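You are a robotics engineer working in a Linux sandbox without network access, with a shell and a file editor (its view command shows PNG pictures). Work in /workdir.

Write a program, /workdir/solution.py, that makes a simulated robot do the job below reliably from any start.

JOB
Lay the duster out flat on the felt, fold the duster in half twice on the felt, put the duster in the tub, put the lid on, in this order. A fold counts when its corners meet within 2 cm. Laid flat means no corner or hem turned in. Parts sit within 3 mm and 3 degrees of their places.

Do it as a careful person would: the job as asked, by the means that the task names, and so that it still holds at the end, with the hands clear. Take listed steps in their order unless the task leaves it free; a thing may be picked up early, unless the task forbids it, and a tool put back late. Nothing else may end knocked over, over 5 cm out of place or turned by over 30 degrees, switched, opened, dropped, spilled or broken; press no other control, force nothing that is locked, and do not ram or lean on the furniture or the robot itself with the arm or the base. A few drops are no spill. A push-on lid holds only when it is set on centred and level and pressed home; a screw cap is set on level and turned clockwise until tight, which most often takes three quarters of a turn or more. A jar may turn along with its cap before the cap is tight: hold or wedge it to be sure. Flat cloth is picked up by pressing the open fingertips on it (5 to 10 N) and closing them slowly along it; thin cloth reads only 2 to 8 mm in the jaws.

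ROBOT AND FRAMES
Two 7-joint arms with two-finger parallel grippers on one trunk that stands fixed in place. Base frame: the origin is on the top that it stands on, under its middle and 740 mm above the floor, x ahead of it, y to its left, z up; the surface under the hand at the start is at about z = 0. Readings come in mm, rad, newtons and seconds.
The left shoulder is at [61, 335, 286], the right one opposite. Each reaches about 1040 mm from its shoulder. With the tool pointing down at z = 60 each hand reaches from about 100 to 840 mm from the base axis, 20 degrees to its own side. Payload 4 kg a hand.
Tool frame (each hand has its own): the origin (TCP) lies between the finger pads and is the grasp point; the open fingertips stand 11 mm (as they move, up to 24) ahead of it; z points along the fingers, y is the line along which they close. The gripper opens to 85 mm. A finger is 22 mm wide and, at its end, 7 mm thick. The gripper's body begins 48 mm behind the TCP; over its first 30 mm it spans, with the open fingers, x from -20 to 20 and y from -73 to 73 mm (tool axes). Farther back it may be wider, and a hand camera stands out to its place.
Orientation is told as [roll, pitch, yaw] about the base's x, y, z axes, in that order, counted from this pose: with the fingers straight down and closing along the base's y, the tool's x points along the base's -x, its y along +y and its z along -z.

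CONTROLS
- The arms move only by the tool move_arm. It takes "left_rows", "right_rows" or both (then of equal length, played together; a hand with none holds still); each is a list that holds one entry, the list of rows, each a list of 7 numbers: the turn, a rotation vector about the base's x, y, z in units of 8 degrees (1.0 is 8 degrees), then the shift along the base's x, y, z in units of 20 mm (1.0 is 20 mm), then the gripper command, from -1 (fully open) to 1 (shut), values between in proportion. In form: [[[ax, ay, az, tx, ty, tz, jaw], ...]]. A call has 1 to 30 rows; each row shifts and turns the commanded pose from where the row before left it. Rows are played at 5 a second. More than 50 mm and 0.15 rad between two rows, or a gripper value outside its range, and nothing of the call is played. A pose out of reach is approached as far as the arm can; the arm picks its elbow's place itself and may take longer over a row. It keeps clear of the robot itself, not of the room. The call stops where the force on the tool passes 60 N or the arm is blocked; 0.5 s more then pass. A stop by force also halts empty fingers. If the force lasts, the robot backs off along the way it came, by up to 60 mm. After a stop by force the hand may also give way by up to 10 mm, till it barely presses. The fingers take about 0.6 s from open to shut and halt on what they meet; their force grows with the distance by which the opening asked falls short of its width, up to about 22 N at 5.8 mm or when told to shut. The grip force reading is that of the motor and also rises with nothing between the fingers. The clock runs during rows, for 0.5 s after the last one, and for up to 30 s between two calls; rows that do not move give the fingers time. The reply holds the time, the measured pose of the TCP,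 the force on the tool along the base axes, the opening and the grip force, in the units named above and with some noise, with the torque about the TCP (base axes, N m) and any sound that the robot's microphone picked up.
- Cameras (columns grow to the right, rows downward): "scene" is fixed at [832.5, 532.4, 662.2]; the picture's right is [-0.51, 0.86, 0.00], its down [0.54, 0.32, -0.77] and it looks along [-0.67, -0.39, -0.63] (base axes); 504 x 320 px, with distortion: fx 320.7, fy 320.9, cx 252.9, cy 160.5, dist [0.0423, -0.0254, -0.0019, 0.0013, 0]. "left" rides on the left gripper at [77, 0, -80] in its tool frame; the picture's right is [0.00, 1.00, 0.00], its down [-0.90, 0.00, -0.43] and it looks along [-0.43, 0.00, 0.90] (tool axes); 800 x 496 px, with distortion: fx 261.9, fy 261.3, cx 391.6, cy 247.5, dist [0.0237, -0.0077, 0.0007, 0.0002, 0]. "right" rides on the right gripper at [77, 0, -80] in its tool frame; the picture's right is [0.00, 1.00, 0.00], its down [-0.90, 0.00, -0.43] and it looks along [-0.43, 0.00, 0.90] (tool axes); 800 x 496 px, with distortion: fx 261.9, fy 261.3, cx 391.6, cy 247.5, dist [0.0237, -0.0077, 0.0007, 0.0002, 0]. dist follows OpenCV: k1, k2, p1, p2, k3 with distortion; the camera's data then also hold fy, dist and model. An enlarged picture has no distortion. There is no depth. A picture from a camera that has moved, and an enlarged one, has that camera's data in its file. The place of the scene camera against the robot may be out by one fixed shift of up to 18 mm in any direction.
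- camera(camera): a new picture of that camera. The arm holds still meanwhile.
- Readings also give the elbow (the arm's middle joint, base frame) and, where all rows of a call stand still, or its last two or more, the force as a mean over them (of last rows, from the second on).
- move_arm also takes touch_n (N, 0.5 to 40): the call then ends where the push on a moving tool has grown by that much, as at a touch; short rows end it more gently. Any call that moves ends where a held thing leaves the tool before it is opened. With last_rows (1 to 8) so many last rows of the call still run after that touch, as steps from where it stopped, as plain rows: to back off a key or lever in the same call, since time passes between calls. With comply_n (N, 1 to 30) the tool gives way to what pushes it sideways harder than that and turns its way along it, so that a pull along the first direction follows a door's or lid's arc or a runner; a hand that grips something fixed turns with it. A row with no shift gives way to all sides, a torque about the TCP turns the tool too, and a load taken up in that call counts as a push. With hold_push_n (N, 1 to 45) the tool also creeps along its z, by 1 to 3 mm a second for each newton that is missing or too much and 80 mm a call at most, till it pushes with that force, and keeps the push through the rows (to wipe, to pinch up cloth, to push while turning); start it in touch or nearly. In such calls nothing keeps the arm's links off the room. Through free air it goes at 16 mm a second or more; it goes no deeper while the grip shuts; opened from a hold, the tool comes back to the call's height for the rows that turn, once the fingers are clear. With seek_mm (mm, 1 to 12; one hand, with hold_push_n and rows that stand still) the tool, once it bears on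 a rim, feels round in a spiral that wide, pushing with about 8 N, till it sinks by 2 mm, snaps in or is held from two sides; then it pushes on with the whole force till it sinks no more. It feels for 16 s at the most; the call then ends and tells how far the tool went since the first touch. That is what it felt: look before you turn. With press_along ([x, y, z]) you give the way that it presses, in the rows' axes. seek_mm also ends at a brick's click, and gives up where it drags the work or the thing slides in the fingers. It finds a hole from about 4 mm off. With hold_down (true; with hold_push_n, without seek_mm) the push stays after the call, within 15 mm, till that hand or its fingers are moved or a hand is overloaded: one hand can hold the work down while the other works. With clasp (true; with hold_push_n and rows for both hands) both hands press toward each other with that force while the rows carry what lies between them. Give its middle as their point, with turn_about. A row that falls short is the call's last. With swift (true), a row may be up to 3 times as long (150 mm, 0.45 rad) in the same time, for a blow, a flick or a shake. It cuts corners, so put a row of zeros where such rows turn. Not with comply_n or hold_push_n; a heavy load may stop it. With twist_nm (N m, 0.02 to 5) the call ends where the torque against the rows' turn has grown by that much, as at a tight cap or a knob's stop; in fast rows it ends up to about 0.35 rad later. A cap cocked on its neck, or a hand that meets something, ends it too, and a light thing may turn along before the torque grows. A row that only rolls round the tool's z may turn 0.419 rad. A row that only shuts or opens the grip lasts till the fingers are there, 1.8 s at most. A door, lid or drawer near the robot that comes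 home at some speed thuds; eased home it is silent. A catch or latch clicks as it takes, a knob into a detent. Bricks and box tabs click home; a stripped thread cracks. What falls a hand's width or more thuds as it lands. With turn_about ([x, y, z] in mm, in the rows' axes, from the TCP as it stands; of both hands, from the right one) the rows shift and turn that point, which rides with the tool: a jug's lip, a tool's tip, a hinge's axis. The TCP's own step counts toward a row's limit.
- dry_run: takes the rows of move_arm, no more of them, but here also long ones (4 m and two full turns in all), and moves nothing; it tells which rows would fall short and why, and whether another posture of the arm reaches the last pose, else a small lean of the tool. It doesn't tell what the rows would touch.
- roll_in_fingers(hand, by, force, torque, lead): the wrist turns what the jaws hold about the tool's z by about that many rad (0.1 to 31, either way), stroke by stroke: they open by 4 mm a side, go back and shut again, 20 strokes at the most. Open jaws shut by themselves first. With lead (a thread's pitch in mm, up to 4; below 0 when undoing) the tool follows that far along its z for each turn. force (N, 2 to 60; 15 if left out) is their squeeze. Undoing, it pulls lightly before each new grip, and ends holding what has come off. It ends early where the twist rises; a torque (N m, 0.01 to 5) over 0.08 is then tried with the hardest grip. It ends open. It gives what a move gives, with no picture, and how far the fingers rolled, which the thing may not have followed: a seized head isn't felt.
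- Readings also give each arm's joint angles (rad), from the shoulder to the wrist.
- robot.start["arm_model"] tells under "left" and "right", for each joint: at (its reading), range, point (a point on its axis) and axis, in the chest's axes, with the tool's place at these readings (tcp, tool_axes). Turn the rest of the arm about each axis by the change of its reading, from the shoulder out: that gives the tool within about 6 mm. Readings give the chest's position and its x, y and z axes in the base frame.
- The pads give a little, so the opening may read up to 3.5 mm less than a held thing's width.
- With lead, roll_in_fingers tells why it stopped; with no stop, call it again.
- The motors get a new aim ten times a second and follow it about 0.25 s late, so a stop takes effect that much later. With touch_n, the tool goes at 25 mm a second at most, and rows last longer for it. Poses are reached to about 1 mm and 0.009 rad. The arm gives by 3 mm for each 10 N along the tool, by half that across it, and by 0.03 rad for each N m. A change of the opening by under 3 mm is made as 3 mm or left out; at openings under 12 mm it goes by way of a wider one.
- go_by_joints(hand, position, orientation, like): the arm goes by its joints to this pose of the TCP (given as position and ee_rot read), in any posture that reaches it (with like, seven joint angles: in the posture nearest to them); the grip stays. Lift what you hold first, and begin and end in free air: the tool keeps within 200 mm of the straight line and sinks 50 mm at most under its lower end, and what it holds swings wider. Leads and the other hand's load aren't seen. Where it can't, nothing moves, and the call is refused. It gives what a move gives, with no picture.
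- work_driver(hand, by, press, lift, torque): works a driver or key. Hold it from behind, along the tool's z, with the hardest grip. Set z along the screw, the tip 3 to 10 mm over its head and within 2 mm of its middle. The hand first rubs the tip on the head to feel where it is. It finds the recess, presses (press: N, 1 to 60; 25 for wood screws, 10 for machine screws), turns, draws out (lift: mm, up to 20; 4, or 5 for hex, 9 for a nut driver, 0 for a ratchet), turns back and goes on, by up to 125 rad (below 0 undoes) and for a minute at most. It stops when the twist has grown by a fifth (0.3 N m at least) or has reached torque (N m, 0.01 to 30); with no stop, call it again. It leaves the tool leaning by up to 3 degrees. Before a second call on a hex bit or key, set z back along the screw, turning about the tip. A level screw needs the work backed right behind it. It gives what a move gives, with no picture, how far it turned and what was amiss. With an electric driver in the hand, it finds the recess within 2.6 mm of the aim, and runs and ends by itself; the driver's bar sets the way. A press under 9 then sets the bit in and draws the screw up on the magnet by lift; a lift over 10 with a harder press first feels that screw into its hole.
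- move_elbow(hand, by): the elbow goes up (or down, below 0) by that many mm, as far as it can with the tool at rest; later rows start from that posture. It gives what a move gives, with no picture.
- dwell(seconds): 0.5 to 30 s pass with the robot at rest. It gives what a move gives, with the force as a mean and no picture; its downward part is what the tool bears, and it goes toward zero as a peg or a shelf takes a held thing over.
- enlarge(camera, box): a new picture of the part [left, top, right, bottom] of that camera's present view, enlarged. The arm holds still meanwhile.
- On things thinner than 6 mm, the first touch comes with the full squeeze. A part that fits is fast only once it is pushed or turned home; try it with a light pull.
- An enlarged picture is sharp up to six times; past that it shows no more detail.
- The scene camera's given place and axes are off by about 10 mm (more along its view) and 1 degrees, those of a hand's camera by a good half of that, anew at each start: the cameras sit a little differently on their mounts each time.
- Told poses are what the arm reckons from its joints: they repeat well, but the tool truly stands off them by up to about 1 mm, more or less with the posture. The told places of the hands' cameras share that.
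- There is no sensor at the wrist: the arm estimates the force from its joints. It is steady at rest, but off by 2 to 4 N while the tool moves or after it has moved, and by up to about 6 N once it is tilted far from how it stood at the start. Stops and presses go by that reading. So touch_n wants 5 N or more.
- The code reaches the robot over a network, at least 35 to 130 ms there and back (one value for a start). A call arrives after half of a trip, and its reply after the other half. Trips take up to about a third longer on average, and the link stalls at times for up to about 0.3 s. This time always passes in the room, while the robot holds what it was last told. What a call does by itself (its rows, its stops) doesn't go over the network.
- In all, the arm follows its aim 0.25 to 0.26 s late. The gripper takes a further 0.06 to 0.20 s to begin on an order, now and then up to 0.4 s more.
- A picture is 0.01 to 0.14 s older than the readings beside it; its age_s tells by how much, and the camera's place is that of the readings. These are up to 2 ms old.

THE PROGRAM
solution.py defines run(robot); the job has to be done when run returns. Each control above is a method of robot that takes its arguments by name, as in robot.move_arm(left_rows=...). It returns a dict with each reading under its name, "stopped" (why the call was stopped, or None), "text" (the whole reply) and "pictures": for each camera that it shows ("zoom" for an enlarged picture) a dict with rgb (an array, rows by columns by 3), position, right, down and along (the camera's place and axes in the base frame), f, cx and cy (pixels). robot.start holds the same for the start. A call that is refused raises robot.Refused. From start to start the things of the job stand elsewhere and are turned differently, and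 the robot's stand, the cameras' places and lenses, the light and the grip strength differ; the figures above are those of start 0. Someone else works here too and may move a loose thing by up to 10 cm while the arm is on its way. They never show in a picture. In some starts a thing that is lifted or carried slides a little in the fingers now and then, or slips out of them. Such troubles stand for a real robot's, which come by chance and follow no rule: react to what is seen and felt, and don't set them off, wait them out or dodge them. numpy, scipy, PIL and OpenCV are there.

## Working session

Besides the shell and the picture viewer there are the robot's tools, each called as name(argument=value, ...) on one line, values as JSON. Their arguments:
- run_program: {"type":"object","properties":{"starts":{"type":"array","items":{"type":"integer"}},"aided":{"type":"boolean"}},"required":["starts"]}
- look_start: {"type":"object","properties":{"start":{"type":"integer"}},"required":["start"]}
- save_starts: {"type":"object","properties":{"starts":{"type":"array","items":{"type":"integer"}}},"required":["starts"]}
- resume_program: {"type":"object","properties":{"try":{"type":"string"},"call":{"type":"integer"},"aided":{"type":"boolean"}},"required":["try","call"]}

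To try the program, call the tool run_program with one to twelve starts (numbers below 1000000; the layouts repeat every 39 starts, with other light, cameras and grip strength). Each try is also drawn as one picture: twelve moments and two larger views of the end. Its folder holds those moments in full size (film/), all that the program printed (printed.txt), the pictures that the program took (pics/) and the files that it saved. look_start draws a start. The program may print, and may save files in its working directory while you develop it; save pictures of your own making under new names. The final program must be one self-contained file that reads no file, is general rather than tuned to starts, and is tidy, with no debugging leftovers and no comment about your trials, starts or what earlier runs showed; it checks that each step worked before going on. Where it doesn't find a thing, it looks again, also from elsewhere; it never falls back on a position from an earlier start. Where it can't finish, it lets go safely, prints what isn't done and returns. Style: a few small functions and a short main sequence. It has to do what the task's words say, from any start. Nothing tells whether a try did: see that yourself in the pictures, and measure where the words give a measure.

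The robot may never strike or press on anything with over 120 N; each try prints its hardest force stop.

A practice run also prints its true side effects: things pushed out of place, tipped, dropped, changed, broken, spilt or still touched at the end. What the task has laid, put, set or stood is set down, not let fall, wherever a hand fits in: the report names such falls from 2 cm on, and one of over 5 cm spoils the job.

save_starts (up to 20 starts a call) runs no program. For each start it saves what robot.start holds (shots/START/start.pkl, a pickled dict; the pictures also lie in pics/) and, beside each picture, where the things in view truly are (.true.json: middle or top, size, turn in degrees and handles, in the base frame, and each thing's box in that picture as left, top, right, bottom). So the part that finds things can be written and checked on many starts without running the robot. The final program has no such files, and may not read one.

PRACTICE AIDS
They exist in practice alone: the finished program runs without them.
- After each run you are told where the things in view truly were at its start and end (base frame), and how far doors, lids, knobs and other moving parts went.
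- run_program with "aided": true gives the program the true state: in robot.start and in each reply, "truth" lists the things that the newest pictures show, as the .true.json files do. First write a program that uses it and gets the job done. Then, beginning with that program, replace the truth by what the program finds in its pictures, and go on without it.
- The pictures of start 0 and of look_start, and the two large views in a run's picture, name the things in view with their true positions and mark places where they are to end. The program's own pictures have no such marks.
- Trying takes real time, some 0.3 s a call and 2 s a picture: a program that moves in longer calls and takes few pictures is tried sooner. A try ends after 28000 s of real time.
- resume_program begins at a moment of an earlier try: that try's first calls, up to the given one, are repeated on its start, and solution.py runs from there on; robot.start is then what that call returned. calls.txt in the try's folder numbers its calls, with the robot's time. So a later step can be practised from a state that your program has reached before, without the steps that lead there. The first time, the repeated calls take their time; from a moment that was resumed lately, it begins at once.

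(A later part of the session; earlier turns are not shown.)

```bash
cd /workdir; cat src/e_cloth.py
```

```text
# ---------------------------------------------------------------- pinching and laying cloth

def middle_of(poses):
    return np.mean([pose.at for pose in poses.values()])


def stances(bench, poses):
    """(cost, poses) with the leans that the arms need; near the table a hand's two fingers stay level."""
    cost, leant = 0, {}
    for hand, pose in poses.items():
        way, inward = np.exp(1j * pose.yaw), middle_of(poses) - pose.at
        splay = way * along(inward, way) / (abs(inward) + 1) * max(0, 100 - abs(inward)) / 800
        strain, leant[hand] = bench.stance(hand, pose._replace(lean=pose.lean + splay), ANY_LEAN if pose.z > 40 else SIDE_LEAN * way)
        cost += strain
    return cost + crowding(leant), leant


def spanning(poses, span):
    return {hand: pose._replace(at=middle_of(poses) + span / 2 * unit(pose.at - middle_of(poses))) for hand, pose in poses.items()}


def span_of(poses):
    return abs(poses['left'].at - poses['right'].at)


def touching(poses):
    """The poses shifted so that the lower edges of leaning fingertips touch where their middles were."""
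    return {hand: pose._replace(at=pose.at + 9 * pose.lean / max(abs(pose.lean), 0.2)) for hand, pose in poses.items()}


def pinch_stances(bench, grips):
    """(cost, poses) for every way to share the grips out among the hands, the best first."""
    found = []
    for hands, sides in product(permutations(HANDS, len(grips)), product((1j, -1j), repeat=len(grips))):
        cost, poses = stances(bench, {hand: Pose(grip.at, 0, wound(hand, grip.at, np.angle(grip.inward * side)), 0j)
                                      for hand, grip, side in zip(hands, grips, sides)})
        found.append((cost, touching(poses)))
    return sorted(found, key=cost_of)


def clutter(bench, points, overhang=-14):
    """The cost of cloth lying at these points, off the felt or against other things."""
    gaps = [overhang - outside(bench.felt, points), FELT.side / 2 + along(points - bench.felt.at, bench.wall),
            outside(bench.tub, points) - 26, outside(bench.lid, points) - 12]
    gaps += [abs(points - post) - 66 for post in (MAST, *SHOULDER.values())]
    return sum((max(0, -gap.min()) / 11) ** 2 for gap in gaps)


def rectangle(length, width):
    ring = np.exp(2j * np.pi * np.arange(48) / 48)
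    ring /= np.maximum(abs(ring.real), abs(ring.imag))
    return (ring.real * length + 1j * ring.imag * width) / 2


def lay_plans(bench, held, ahead, lay, limit=OUT):
    """(cost, way, path) for hanging the cloth over a spot's far end (4 stops) and drawing it down; the best first."""
    middle, height, plans = middle_of(held), max(pose.z for pose in held.values()), []
    high = lay.length + 50
    for spot_cost, centre, way in lay.spots:
        end, turn = centre + way * lay.behind, np.angle(way / ahead)
        across = end - way * lay.run - middle
        stops = [(middle + across * share, turn * share, max(z * high, min(height, high)))
                 for share, z in ((0, 0.45), (0.3, 0.9), (0.65, 1), (1, 1))]
        stops += [(end + way * s, turn, z) for s, z in ((15 - lay.run, lay.length + 22), (130 - lay.run, lay.length - 35),
                                                        (-lay.length / 2 + 8, lay.length / 2 - 5), (-15, 32), (10, 14), (0, 2))]
        base, worst, path = spot_cost + abs(turn) / 3 + abs(across) / 800, 0, []
        for at, angle, z in reversed(stops):
            if base + worst >= limit:
                break
            cost, poses = stances(bench, {hand: Pose(at + (pose.at - middle) * np.exp(1j * angle), z, pose.yaw + angle, 0j)
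                                          for hand, pose in held.items()})
            worst, path = max(worst, cost), [poses] + path
        if base + worst < limit:
            plans.append((base + worst, way, path))
            limit = min(limit, base + worst + 2)
    return sorted(plans, key=cost_of)


def best_move(bench, moves):
    """Of (cost, move)s the one that costs least with the arms' strain, its pinching poses and the path after them.

    After hitches the choice is left more and more to chance, so that they are not repeated."""
    limit, best = min(moves, key=cost_of)[0] + 3 * OUT, None
    for doubt, move in sorted(moves, key=cost_of):
        for cost, poses in pinch_stances(bench, move.grips) if doubt < limit else ():
            base = doubt + cost / 2 + bench.random.uniform(0, 0.6 + 3 * min(bench.hitches, 5))
            if cost < OUT and base < limit:
                for lay_cost, _, path in lay_plans(bench, poses, move.ahead, move.lay, min(OUT, 2 * (limit - base)))[:1]:
                    limit, best = base + lay_cost / 2, (move, poses, path)
    if not best:
        raise Hitch('the duster lies out of reach')
    return best


def hover(bench, poses, width, then=(), ring=None):
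    """Takes the fingers, opened so wide, over their places; with a ring, sees that the duster still lies so."""
    if not width:
        bench.arms.set_jaws(poses, 0)
    bench.arms.jaws.update(dict.fromkeys(poses, width))
    bench.go({hand: backed_off(pose, 70) for hand, pose in poses.items()}, then)
    for hand in poses if ring is not None and bench.hitches < 2 else ():
        if not still_there(bench.picture(hand), ring, 12 if hand in bench.mounts else 24):
            raise Hitch('the duster has been moved')


def touch_down(bench, poses):
    bench.arms.follow([{hand: backed_off(pose, 22) for hand, pose in poses.items()}], 20)
    bench.arms.feel([{hand: backed_off(pose, 1) for hand, pose in poses.items()}], 5, 7)


def pinch(bench, poses, force, creeps=(0, 0)):
    """Presses the hovering fingers on the cloth and shuts them, each hand creeping as given; a miss is tried farther in."""
    arms, width = bench.arms, max(bench.arms.jaws[hand] for hand in poses)
    touch_down(bench, poses)
    arms.rub(dict(zip(poses, creeps)), 0, force, 6)
    for (hand, pose), creep in zip(poses.items(), creeps):
        if creep and not arms.holds(hand):
            deeper = {hand: pose._replace(at=pose.at + 12 * unit(creep))}
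            arms.follow([{hand: backed_off(arms.pose(hand), 25)}], 20)
            arms.jaws[hand] = width
            touch_down(bench, deeper)
            arms.rub({hand: creep}, 0, force + 2, 6)
    bench.creeps = {hand: creep / np.exp(1j * poses[hand].yaw) for hand, creep in zip(poses, creeps)}
    if not all(map(arms.holds, poses)):
        wipe_off(bench, width + 6)
        raise Hitch('the pinch took nothing')


def try_hold(bench, hands, width):
    """Lifts the pinched cloth a little, and lays it back if a hand turns out to have too little of it."""
    arms, down = bench.arms, bench.arms.poses(hands)
    arms.play(arms.rows([raised(down, 35)] * 3, 12, 0.14))
    if min(arms.state[hand + '_opening'] for hand in hands) < (1.3 if bench.hitches < 2 else 0.5):
        arms.play(arms.rows([raised(down, 3)], 12, 0.14))
        wipe_off(bench, width + 6)
        raise Hitch('the pinch did not hold')


def hang(bench, hands, ahead, lay):
    """Carries the cloth to where it hangs ready to be laid; returns the way that it will be drawn and that path."""
    for _, way, path in lay_plans(bench, bench.arms.poses(hands), ahead, lay, 2 * OUT)[:6]:
        if bench.arms.can_follow(path):
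            bench.arms.follow(path[:4])
            bench.arms.right_elbows(hands)
            bench.duster = middle_of(path[-1]) - way * lay.behind
            return way, path[4:]
    raise Hitch('there is no way to lay the duster from this hold')


def wipe_off(bench, width):
    """Lets go of a pinch on the table: the fingers press and wipe back the way they crept as they open."""
    arms = bench.arms
    held = arms.poses(bench.creeps)
    bench.last_held = [pose.at for pose in held.values()]
    arms.rub({hand: -1.47 * bench.creeps[hand] * np.exp(1j * pose.yaw) for hand, pose in held.items()}, width, 5, 3)
    arms.follow([raised(arms.poses(held), 70)], 25)


def set_down(bench):
    """After a hitch: one hand lowers what is still held, on the felt if it can; then the hands let go and rise."""
    arms = bench.arms
    bench.hitches += 1
    high = [hand for hand in HANDS if arms.holds(hand) and arms.pose(hand).z > 40]
    if high:
        hand = min(high, key=lambda hand: abs(bench.middle - SHOULDER[hand]))
        arms.set_jaws([OTHER[hand]], 45)
        with suppress(Hitch):
            yaw = bearing(hand, bench.middle) - bearing(hand, arms.pose(hand).at) + arms.pose(hand).yaw
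            bench.go({hand: bench.stance(hand, Pose(bench.middle, 60, yaw, 0j))[1]})
        arms.feel([{hand: arms.pose(hand)._replace(z=10)}], 20, 10)
        bench.duster = arms.pose(hand).at
    for hand in HANDS:
        arms.set_jaws([hand], max(arms.jaws[hand], 45))
    for hand in HANDS:
        if arms.pose(hand).z < 90:
            arms.play(arms.rows([{hand: backed_off(arms.pose(hand), 90 - arms.pose(hand).z)}], 25, 0.14))


def felt_spots(bench, length, width, onward):
    """The best (cost, middle, way)s for cloth of this size on the felt; onward(middle, way) costs the next step."""
    spots, shape = [], rectangle(length, width)
    room = (FELT.side - width) / 2 - 12
    for way in bench.felt.axis * np.exp(2j * np.pi * np.arange(24) / 24):
        fits = sorted([(clutter(bench, middle + way * shape) + abs(middle - bench.middle) / 400, middle)
                       for middle in grid(bench.felt.at, room, room / 4, bench.felt.axis).ravel()], key=cost_of)
        spots += [(cost, middle, way) for cost, middle in fits if cost < fits[0][0] + 1]
    spots = sorted(spots, key=cost_of)
    spots = [spot for spot in spots if spot[0] < spots[0][0] + 4]
    spots = sorted([(cost + onward(middle, way), middle, way) for cost, middle, way in spots[::len(spots) // 150 + 1]], key=cost_of)
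    kept = []
    for cost, middle, way in spots:
        if not any(abs(way - other) < 0.3 and abs(middle - near) < 45 for _, near, other in kept):
            kept.append((cost - spots[0][0], middle, way))
    return kept[:16]


# ---------------------------------------------------------------- spreading the duster

CORNER_WIDTH, CREASE_WIDTH = 38, 46
GRIP_TURNS = ((0, 0), (2.5, 0.7), (2.5, -0.7))  # (doubt, turn of the fingers from a corner's diagonal)s


def corner_grip(corner, turn=0):
    return Grip(corner.at + corner.inward * np.clip(29 - corner.blunt, 18, 27), corner.inward * np.exp(1j * turn))


def plan_lays(bench):
    """Plans how the duster is laid on the felt, from a hem or from one corner, so that two hands reach it afterwards."""
    def two_hands(middle, outwards, size):
        return pinch_stances(bench, [Grip(middle + size * out, -out) for out in outwards])[0][0] / 2

    def onward(middle, way):
        costs = (extra + two_hands(middle, hem * unit(1 + np.array([1j, -1j])), 178) for extra, hem in ((0, -way), (1, 1j * way), (1, -1j * way)))
        tail, over_edge = next(costs), max(0, along(bench.felt.at - middle + 236 * way, bench.wall) - 150) / 50
        return over_edge + (tail if tail < 1.5 else min(tail, *costs))
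    bench.middle = bench.felt.at
    bench.hem = Lay(266, 350, 114, felt_spots(bench, DUSTER_SIDE, DUSTER_SIDE, onward))
    bench.middle = middle = bench.hem.spots[0][1]
    kite = np.r_[np.linspace(-250, 200, 12), 100j, -100j]
    drapes = [(clutter(bench, middle + way * kite, 30) / 2 + min(two_hands(middle, (way, -way), 160), 6), middle, way)
              for way in bench.felt.axis * np.exp(2j * np.pi * np.arange(12) / 12)]
    bench.drape = Lay(380, 440, 165, sorted(drapes, key=cost_of))


def falseness(corner):
    """How little this looks like one of the duster's own corners, lying open."""
    return min(max((corner.angle - np.pi / 2) / 0.25, (np.pi / 2 - corner.angle) / 0.8) + max(0, corner.blunt - 3) / 4, 4)


def spreading_moves(ring, drape, hem, last_held):
    """(doubt, move)s: two corners for two hands, best those of one hem; else any point of the outline for one hand."""
    corners, moves = corners_of(ring), []
    for a, b in permutations(corners, 2):
        length, ahead = abs(b.at - a.at), -1j * unit(b.at - a.at)
        beyond = along(ring - a.at, ahead)
        if length > 150 and beyond.max() < 25 - beyond.min():
            lesser, greater = sorted(map(falseness, (a, b)))
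            doubt = lesser + greater / 2 + max(0, 285 - length) / 50 + 1.5 * (length > 325) + beyond.max() / 25
            doubt += sum(abs(corner.at - at) < 75 for corner in (a, b) for at in last_held) ** 2 * (len(last_held) - 1) * 0.6
            moves += [(doubt + one + other, Move([corner_grip(a, turn), corner_grip(b, other_turn)], ahead, hem))
                      for (one, turn), (other, other_turn) in product(GRIP_TURNS, repeat=2)]
    for corner in corners:
        moves.append((11 + falseness(corner) - abs(corner.at - ring.mean()) / 150, Move([corner_grip(corner)], -corner.inward, drape)))
    for point, inward in zip(ring[::25], 1j * unit(np.roll(ring, -8) - np.roll(ring, 8))[::25]):
        moves.append((15, Move([Grip(point + 24 * inward, inward)], -inward, drape)))
    return moves


def stretch(bench, sure):
    """Draws the hands apart until the cloth between them is taut: by a little where it is sure to be a whole hem."""
    arms = bench.arms

    def apart(by):
        return [spanning(arms.poses(), span_of(arms.poses()) + by)]
    arms.follow(apart(np.clip(234 - span_of(arms.poses()), 5, 12) if sure else 4), 3)
    if not sure and arms.feel(apart(max(266 - span_of(arms.poses()), 4)), 2, 3.5):
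        arms.follow(apart(-5))


def draw_down(bench, path):
    """Lays the hanging duster along the path and lets go."""
    bench.arms.follow(path[:3], 25)
    bench.arms.right_elbows(path[0])
    bench.arms.follow(path[3:], 25)
    wipe_off(bench, CORNER_WIDTH + 6)


def spread(bench, ring, moves):
    """One round of lifting the duster and laying it down again."""
    nearly_flat = area(ring) > 0.89 * DUSTER_SIDE ** 2
    move, poses, path = best_move(bench, moves)
    hover(bench, poses, CORNER_WIDTH, path, ring if nearly_flat else None)
    pinch(bench, poses, 7, [grip.inward * (CORNER_WIDTH / 2 - 2) for grip in move.grips])
    try_hold(bench, poses, CORNER_WIDTH)
    way, path = hang(bench, poses, move.ahead, move.lay)
    if len(poses) == 2:
        stretch(bench, nearly_flat and abs(move.grips[0].at - move.grips[1].at) > 238)
        widened = span_of(bench.arms.poses()) - span_of(path[0])
        path = [spanning(stop, span_of(stop) + widened) for stop in path]
        if widened > 20 or not bench.arms.can_follow(path):
            path = hang(bench, HANDS, way, move.lay)[1]
    draw_down(bench, path)


def smooth(bench, ring):
    """Presses on both ends of each slack hem that two hands reach, and pulls it straight."""
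    arms, quad = bench.arms, quad_of(ring)
    spots = quad + 26 * unit(ring.mean() - quad)
    for ends, slack in zip(zip(spots, np.roll(spots, -1)), DUSTER_SIDE - abs(np.roll(quad, -1) - quad)):
        way = unit(ends[1] - ends[0])
        cost, poses = min((stances(bench, {hand: Pose(at, 0, wound(hand, at, np.angle(way * turn)), 0j) for hand, at, turn in zip(hands, ends, turns)})
                           for hands, turns in product(permutations(HANDS), product(QUARTERS, repeat=2))), key=cost_of)
        if slack > 6 and cost < OUT / 2:
            hover(bench, poses, 0)
            touch_down(bench, poses)
            arms.rub(dict(zip(poses, np.array([-1, 1]) * way * min(7 + slack / 2, 22))), 0, 6, 4)
            arms.follow([raised(arms.poses(), 60)], 25)


def tips_of(ring):
    """The four corners of the open duster, each with the place that it would have if it were pointed."""
    quad, tips = quad_of(ring), []
    for index, (before, corner, after) in enumerate(zip(np.roll(quad, 1), quad, np.roll(quad, -1))):
        inward = unit(unit(before - corner) + unit(after - corner))
        depth = along(ring - corner, inward)
        width = np.ptp(along(ring[depth < depth.min() + 8], 1j * inward))
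        tips.append(Corner(corner, inward, 2 * np.arctan(width / 16), depth.min(), index))
    return tips


def turned_in(ring):
    return [tip for tip in tips_of(ring) if tip.blunt > 10 or tip.angle > 2.19]


def sweep_out(bench, corner):
    """Pins the cloth behind a corner with one finger, while the other skims outward and opens what lies folded on top."""
    arms, width = bench.arms, np.clip(2 * corner.blunt + 12, 38, 68)
    cost, poses = pinch_stances(bench, [Grip(corner.at + corner.inward * (width + 6), corner.inward)])[0]
    if cost < OUT:
        poses = {hand: pose._replace(lean=pose.lean - 0.04 * corner.inward) for hand, pose in poses.items()}
        hover(bench, poses, 0)
        touch_down(bench, poses)
        arms.rub({hand: -corner.inward * width / 2 for hand in poses}, width, 5, 4)
        arms.follow([raised(arms.poses(poses), 70)], 25)


def turn_over(bench, ring, corner):
    """Lifts the duster by its sides, away from this corner, and lays it on its face: what was tucked under is on top."""
    moves, lay = [], Lay(212, 296, 63, bench.hem.spots)
    for first in (corner.index + 1, corner.index + 2):
        a, b, c, d = np.roll(quad_of(ring), -first)
        across, ways = unit(b - a), (unit(d - a), unit(c - b))
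        grips = [Grip(a + 80 * ways[0] + 18 * across, ways[0]), Grip(b + 80 * ways[1] - 18 * across, ways[1])]
        moves.append((0, Move(grips, unit(sum(ways)), lay)))
    move, poses, path = best_move(bench, moves)
    hover(bench, poses, CREASE_WIDTH, path, ring)
    pinch(bench, poses, 7)
    try_hold(bench, HANDS, CREASE_WIDTH)
    path = hang(bench, HANDS, move.ahead, lay)[1]
    bench.arms.follow(path[:-2] + [raised(path[-1], 9)], 25)
    release_crease(bench)


def release_crease(bench):
    bench.last_held = [pose.at for pose in bench.arms.poses().values()]
    bench.arms.set_jaws(HANDS, 18)
    bench.arms.follow([raised(bench.arms.poses(), 70)], 25)


def lies_open(bench, ring, share, overhang=25):
    """Whether the duster lies on the felt as a square that covers this share of its full size."""
    quad = quad_of(ring)
    return (area(ring) > share * DUSTER_SIDE ** 2 and outside(bench.felt, ring).max() < overhang
            and abs(quad - np.roll(quad, 1)).min() > (share - 0.01) * DUSTER_SIDE)


def lies_flat(bench, ring):
    """Whether the duster lies fully open on the felt, with four pointed corners and straight hems."""
    return (lies_open(bench, ring, 0.952, 8) and not turned_in(ring)
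            and all(stray < 16 for _, _, stray in sides_of(ring, corners_of(ring))))


def sweep_corners(bench, ring, corners):
    for corner in corners:
        sweep_out(bench, corner)
    return bench.outline() if corners else ring


def tidy(bench, ring):
    """Opens the corners of the open duster and straightens its hems, as far as that is needed; returns its outline then."""
    ring = sweep_corners(bench, ring, turned_in(ring))
    if lies_open(bench, ring, 0.9, 8) and not lies_flat(bench, ring) and all(tip.blunt < 13 for tip in tips_of(ring)):
        smooth(bench, ring)
        ring = bench.outline()
    return ring


def untuck(bench, ring):
    """Turns the duster over, opens the corners at its far end and lays it out from there."""
    def far(at):
        return min(abs(at - held) for held in bench.last_held) > 120
    turn_over(bench, ring, max(tips_of(ring), key=lambda corner: corner.blunt))
    ring = bench.outline()
    ring = sweep_corners(bench, ring, [corner for corner in turned_in(ring) if far(corner.at)])
    spread(bench, ring, [(doubt + 6 * sum(not far(grip.at) for grip in move.grips), move)
                         for doubt, move in spreading_moves(ring, bench.drape, bench.hem, [])])


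def flatten(bench, ring):
    """Lays the duster out, beginning with this outline, until it lies flat; returns its outline then."""
    stubborn = 0
    while bench.has_time():
        try:
            ring = bench.outline() if ring is None else ring
            if lies_open(bench, ring, 0.88) and bench.hitches < 2:
                ring = tidy(bench, ring)
                if lies_flat(bench, ring):
                    return ring
                stubborn += 2 if turned_in(ring) else 1
            elif lies_open(bench, ring, 0.83):
                stubborn += 1
            if stubborn > 1 and lies_open(bench, ring, 0.83) and not bench.hitches:
                stubborn = 0
                untuck(bench, ring)
            else:
                crowded = 6 * bench.hitches * (outside(bench.felt, ring.mean()) > 0)
                spread(bench, ring, [(doubt + crowded * len(move.grips), move)
                                     for doubt, move in spreading_moves(ring, bench.drape, bench.hem, bench.last_held)])
            bench.hitches = 0
        except Hitch:
            set_down(bench)
        ring = None
    raise Hitch('the duster does not come to lie flat')
```

```bash
cd /workdir; cat src/f_fold.py
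```

```text
# ---------------------------------------------------------------- folding

HALF = DUSTER_SIDE / 2
# The hands' ways as (ahead of the folded duster's middle, height)s. Held by a hem, the far half is drawn down backwards
# and the near half is brought forward over it. Held by a crease, both halves are drawn down together.
HEM_LAY = ((154, 276), (84, 235), (-31, 195), (-66, 135), (-72, 88), (-12, 52), (33, 3))
CREASE_LAY = ((-153, 160), (-143, 125), (-78, 100), (-13, 65), (37, 28), (62, 11))
LANDING = ((-14, 42, 0.2), (9, 27, 0.35), (6, 7, 0.3), (6, 3, 0))  # (ahead of the end, height, slant of the fingers)s
HEM_SPAN = 292
CREASE_PINCHES = ((44, 6), (42, 7), (46, 5), (44, 3), (40, 6))  # (opening, shift from the middle)s for one try after another
TWO_LAYERS = 2.6  # the least that the jaws read when they clamp a loop of both layers


def carried(held, to, turn, z):
    """The hands' poses after they are taken together to that middle and height, and turned about it."""
    spin, level = np.exp(1j * turn), np.mean([pose.z for pose in held.values()])
    return {hand: Pose(to + (pose.at - middle_of(held)) * spin, z + pose.z - level, pose.yaw + turn, pose.lean * spin)
            for hand, pose in held.items()}


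def steady_stances(bench, stops, limit, upright=False):
    """(cost, first poses) with one sideways lean for each hand that serves at all the stops; the first may better be upright."""
    cost, leans = 0, {}
    for hand in stops[0]:
        best = limit, 0
        for lean in SIDE_LEAN:
            worst = least = 40 * lean ** 2 + (6 if upright and lean and not leans else 0)
            for pose in (stop[hand] for stop in stops):
                if worst < best[0]:
                    worst = max(worst, least + bench.strain(hand, pose._replace(lean=pose.lean + lean * np.exp(1j * pose.yaw))))
            best = min(best, (worst, lean), key=cost_of)
        cost, leans[hand] = cost + best[0], best[1]
        if cost >= limit:
            return np.inf, None
    leant = [{hand: pose._replace(lean=pose.lean + leans[hand] * np.exp(1j * pose.yaw)) for hand, pose in stop.items()} for stop in stops]
    cost += max(map(crowding, leant))
    return (cost, leant[0]) if cost < limit else (np.inf, None)


def holds_of(grips, splays=(0, 0)):
    """Every way to share two grips out among the hands, which lean apart by these angles."""
    apart = unit(grips[1].at - grips[0].at)
    for hands, sides in product(permutations(HANDS), product((1j, -1j), repeat=2)):
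        yield {hand: Pose(grip.at, 0, wound(hand, grip.at, np.angle(grip.inward * side)), splay * apart)
               for hand, grip, side, splay in zip(hands, grips, sides, splays)}


def fold_path(held, ahead, lay, middle, way):
    """Lifts what is held (3 stops), and lays it down that way so that the folded duster has its middle there."""
    start, (run, top), turn = middle_of(held), lay[0], np.angle(way / ahead)
    rise = [carried(held, start + (middle + way * run - start) * share, turn * share, top * z) for share, z in ((0, 0.55), (0.1, 0.95), (0.55, 1))]
    return rise + [carried(held, middle + way * s, turn, z) for s, z in lay]


def fold_cost(bench, held, ahead, lay, middle, way, limit):
    """(cost, pinching poses) for a fold by this hold."""
    path = fold_path(held, ahead, lay, middle, way)
    effort = abs(np.angle(way / ahead)) / 2 + abs(middle - middle_of(held)) / 400
    cost, poses = steady_stances(bench, [held, path[-1]] + [path[3]] * (lay is CREASE_LAY), limit - effort, lay is CREASE_LAY)
    for stop in (3, 5, 7, 1) if poses and lay is HEM_LAY else ():
        if cost + effort < limit:
            cost = max(cost, stances(bench, fold_path(poses, ahead, lay, middle, way)[stop])[0])
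    return cost + effort, poses


def best_fold(bench, holds, lay, spots):
    """Of (poses, the side that they face)s and spots, the easiest: its pinching poses, side, lay, middle and way."""
    best, limit = None, 2 * OUT
    holds = [(held, ahead) for held, ahead in holds if steady_stances(bench, [held], OUT, lay is CREASE_LAY)[0] < OUT]
    for (spot_cost, middle, way), (held, ahead) in product(spots, holds):
        if spot_cost < limit and along(way, ahead) > -0.1:
            cost, poses = fold_cost(bench, held, ahead, lay, middle, way, min(OUT, limit - spot_cost))
            if cost < min(OUT, limit - spot_cost):
                best, limit = (touching(poses), ahead, lay, middle, way), spot_cost + cost
    if not best:
        raise Hitch('the hands do not reach to fold the duster')
    return best


def fold_spots(bench, width, trail, onward):
    """(cost, middle, way)s on the felt for a folded duster that first touches at the trail; onward(middle, way) costs the next step."""
    spots, shape = [], rectangle(HALF + 30, width + 16)
    for way in bench.felt.axis * np.exp(2j * np.pi * np.arange(12) / 12):
        for middle in grid(bench.felt.at, 105, 52.5, bench.felt.axis).ravel():
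            cost = clutter(bench, middle + way * shape, -10) + clutter(bench, middle + way * (np.linspace(-0.5j, 0.5j, 7) * width + trail), 30) / 8
            if cost < 3:
                spots.append((cost + onward(middle, way), middle, way))
    return sorted(spots, key=cost_of)


def crease_holds(hems, fold):
    """The holds across the doubled duster, at these points of its hems and of its folded edge."""
    across = unit(fold - hems)
    grips = [Grip(hems + 8 * across, 1j * across), Grip(fold - 8 * across, 1j * across)]
    return list(product(holds_of(grips, (0, -0.22)), (1j * across, -1j * across)))


def second_fold_cost(bench, middle, way):
    """How hard the doubled duster is to fold again from there, and then to turn its creases toward the tub."""
    best = OUT
    for (held, ahead), shift in product(crease_holds(middle + 73 * way, middle - 73 * way), (0, -60)):
        best = min(best, fold_cost(bench, held, ahead, CREASE_LAY, middle + shift * ahead, ahead, best)[0])
    return best + 1.2 * (1 + along(way, unit(bench.tub.at - middle)))


def facing(ring, way):
    """The outline's corners, beginning with the side that faces that way."""
    quad = quad_of(ring)
    return np.roll(quad, -np.argmax(along(quad + np.roll(quad, -1), way)))


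def corner_seen(bench, hand, near, inward, reach):
    """Where the hand's own camera sees the duster's corner, lying open near that place."""
    ring = duster_ring([bench.picture(hand)], near, 120, 0.8, bench.felt, bench.tub)
    for corner in corners_of(ring) if ring is not None else ():
        if abs(corner.at - near) < reach and along(corner.inward, inward) > 0.9 and 0.9 < corner.angle < 2 and corner.blunt < 11:
            return corner.at - corner.inward * corner.blunt
    raise Hitch('a corner does not lie open where it should')


def lay_far_half(bench, path, way, inwards):
    """Hangs the duster and lays its far half, anew while a corner of that tucks under; returns where these corners lie."""
    for _ in range(3):
        bench.arms.follow(path[:4])
        bench.arms.right_elbows(HANDS)
        bench.arms.follow(path[4:-1], 25)
        with suppress(Hitch):
            return {hand: corner_seen(bench, hand, path[-1][hand].at - 43 * inward, inward, 70) for hand, inward in inwards.items()}
        path = path[5:2:-1] + path[3:]
    bench.arms.follow(path[:3])
    draw_down(bench, hang(bench, HANDS, way, bench.hem)[1])
    raise Hitch('a corner stays tucked under')


def landing(bench, hand, pose, way):
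    """The hand's last poses in bringing a corner home that way, with as much slant as the arm allows."""
    options = [[pose._replace(at=pose.at + way * s, z=z, lean=pose.lean + way * slant * share) for s, z, slant in LANDING]
               for share in (1, 0.7, 0.4, 0)]
    return min(options, key=lambda poses: max(8, *(bench.strain(hand, stop) for stop in poses)))


def fold_once(bench, ring):
    """Takes the flat duster by two corners and lays these on the other two; returns the way to the folded edge."""
    arms, quad, holds = bench.arms, quad_of(ring), []
    for a, b in zip(quad, np.roll(quad, -1)):
        across = unit(b - a)
        grips = [Grip(a + (11 + 27j) * across, 1j * across), Grip(b + (-11 + 27j) * across, 1j * across)]
        holds += [(held, -1j * across) for held in holds_of(grips)]
    spots = fold_spots(bench, DUSTER_SIDE, 125, lambda *spot: second_fold_cost(bench, *spot))
    poses, ahead, lay, middle, way = best_fold(bench, holds, HEM_LAY, spots)
    inwards = {hand: unit(unit(middle_of(poses) - pose.at) - ahead) for hand, pose in poses.items()}
    hover(bench, poses, CORNER_WIDTH, fold_path(poses, ahead, lay, middle, way))
    corners = {hand: corner_seen(bench, hand, min(quad, key=lambda at: abs(at - pose.at)), inwards[hand], 22) for hand, pose in poses.items()}
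    pinch(bench, poses, 7, [-ahead * (CORNER_WIDTH / 2 - 2)] * 2)
    held = {hand: pose._replace(at=arms.pose(hand).at) for hand, pose in poses.items()}
    span = span_of(held) + max(0, HEM_SPAN - abs(corners['left'] - corners['right']))
    try_hold(bench, HANDS, CORNER_WIDTH)
    path, bench.duster = [stances(bench, stop)[1] for stop in fold_path(spanning(held, span), ahead, lay, middle, way)], middle
    mates = lay_far_half(bench, path, way, {hand: inward * way / ahead for hand, inward in inwards.items()})
    spin = unit((mates['left'] - mates['right']) / (corners['left'] - corners['right']))
    ends = spanning({hand: Pose(mates[hand] + (pose.at - corners[hand]) * spin, 0, pose.yaw + np.angle(spin), pose.lean * spin)
                     for hand, pose in held.items()}, span)
    arms.follow([dict(zip(ends, stop)) for stop in zip(*(landing(bench, *end, ahead * spin) for end in ends.items()))], 15)
    wipe_off(bench, CORNER_WIDTH + 6)
    return -ahead * spin


def shifted(poses, by):
    return {hand: pose._replace(at=pose.at + by) for hand, pose in poses.items()}


def middle_line(ring, to_crease):
    """The middles of the doubled duster's hems and of its folded edge."""
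    quad = facing(ring, -to_crease)
    axis = unit(quad[1] - quad[0])
    local, middles = (ring - quad[:2].mean()) / axis, []
    for depth in (22, HALF - 30):
        ends = local.real[abs(local.imag - depth) < 9]
        middle = (np.median(ends[ends < 0]) + np.median(ends[ends > 0])) / 2
        edge = local.imag[(abs(local.real - middle) < 26) & (abs(local.imag - depth) < 60)]
        middles.append(quad[:2].mean() + axis * complex(middle, edge.mean()))
    return middles


def take_crease(bench, poses, ahead, width):
    """Pinches up a loop of the doubled duster; at the hems the jaws must read both layers, or the inner one would fall out."""
    arms, (at_hems, _) = bench.arms, poses
    pinch(bench, poses, 8, [ahead * (width / 2 - 2)] * 2)
    arms.follow([raised(arms.poses(), 7)] * 2, 4)
    if arms.state[at_hems + '_opening'] < TWO_LAYERS - 0.4 * (bench.hitches > 2):
        arms.follow([raised(arms.poses(), -5)], 4)
        wipe_off(bench, width + 6)
        raise Hitch('the pinch missed a layer')
    return {hand: pose._replace(at=arms.pose(hand).at) for hand, pose in poses.items()}


def fold_again(bench, ring, to_crease):
    """Lifts the doubled duster across its middle and lays it down fourfold; returns the ways to its first and second crease."""
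    hems, fold = middle_line(ring, to_crease)
    across, (width, shift) = unit(fold - hems), CREASE_PINCHES[bench.hitches % len(CREASE_PINCHES)]

    def to_first(way):
        return 1j * way * np.sign(along(1j * way, across) or 1)

    def onward(middle, way):
        return stowing_plan(bench, middle + 72 * (way + to_first(way)), to_first(way), way, ROUGH_LEANS)[0]
    poses, *lay = best_fold(bench, crease_holds(hems, fold), CREASE_LAY, fold_spots(bench, HALF + 30, -140, onward))
    poses = shifted(poses, -shift * lay[0])
    hover(bench, poses, width, fold_path(poses, *lay), ring)
    path, bench.duster = fold_path(take_crease(bench, poses, lay[0], width), *lay), lay[-2]
    bench.arms.follow(path[:4], 25)
    bench.arms.follow(path[4:], 20)
    release_crease(bench)
    return [across * lay[-1] / lay[0], lay[-1]]


def is_folded(bench, ring, to_crease, width):
    """Whether the duster lies on the felt as a neat oblong; a layer that is askew or short makes another stand out."""
    quad = facing(ring, to_crease)
    local = (ring - quad[:2].mean()) / (1j * unit(quad[1] - quad[0]))
    return (HALF - 22 < local.real.max() < HALF + 10 and width - 20 < np.ptp(local.imag) < width + (18 if width > HALF else 12)
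            and area(ring) > 0.84 * HALF * width and outside(bench.felt, ring).max() < 5)


def unfold(bench, ring, creases):
    """Lays the folded duster out again by the corners that lie away from its creases."""
    def creased(move):
        return sum(along(grip.at - ring.mean(), way) > 0 for grip in move.grips for way in creases)
    spread(bench, ring, [(doubt + 4 * creased(move), move) for doubt, move in spreading_moves(ring, bench.drape, bench.hem, [])])
```

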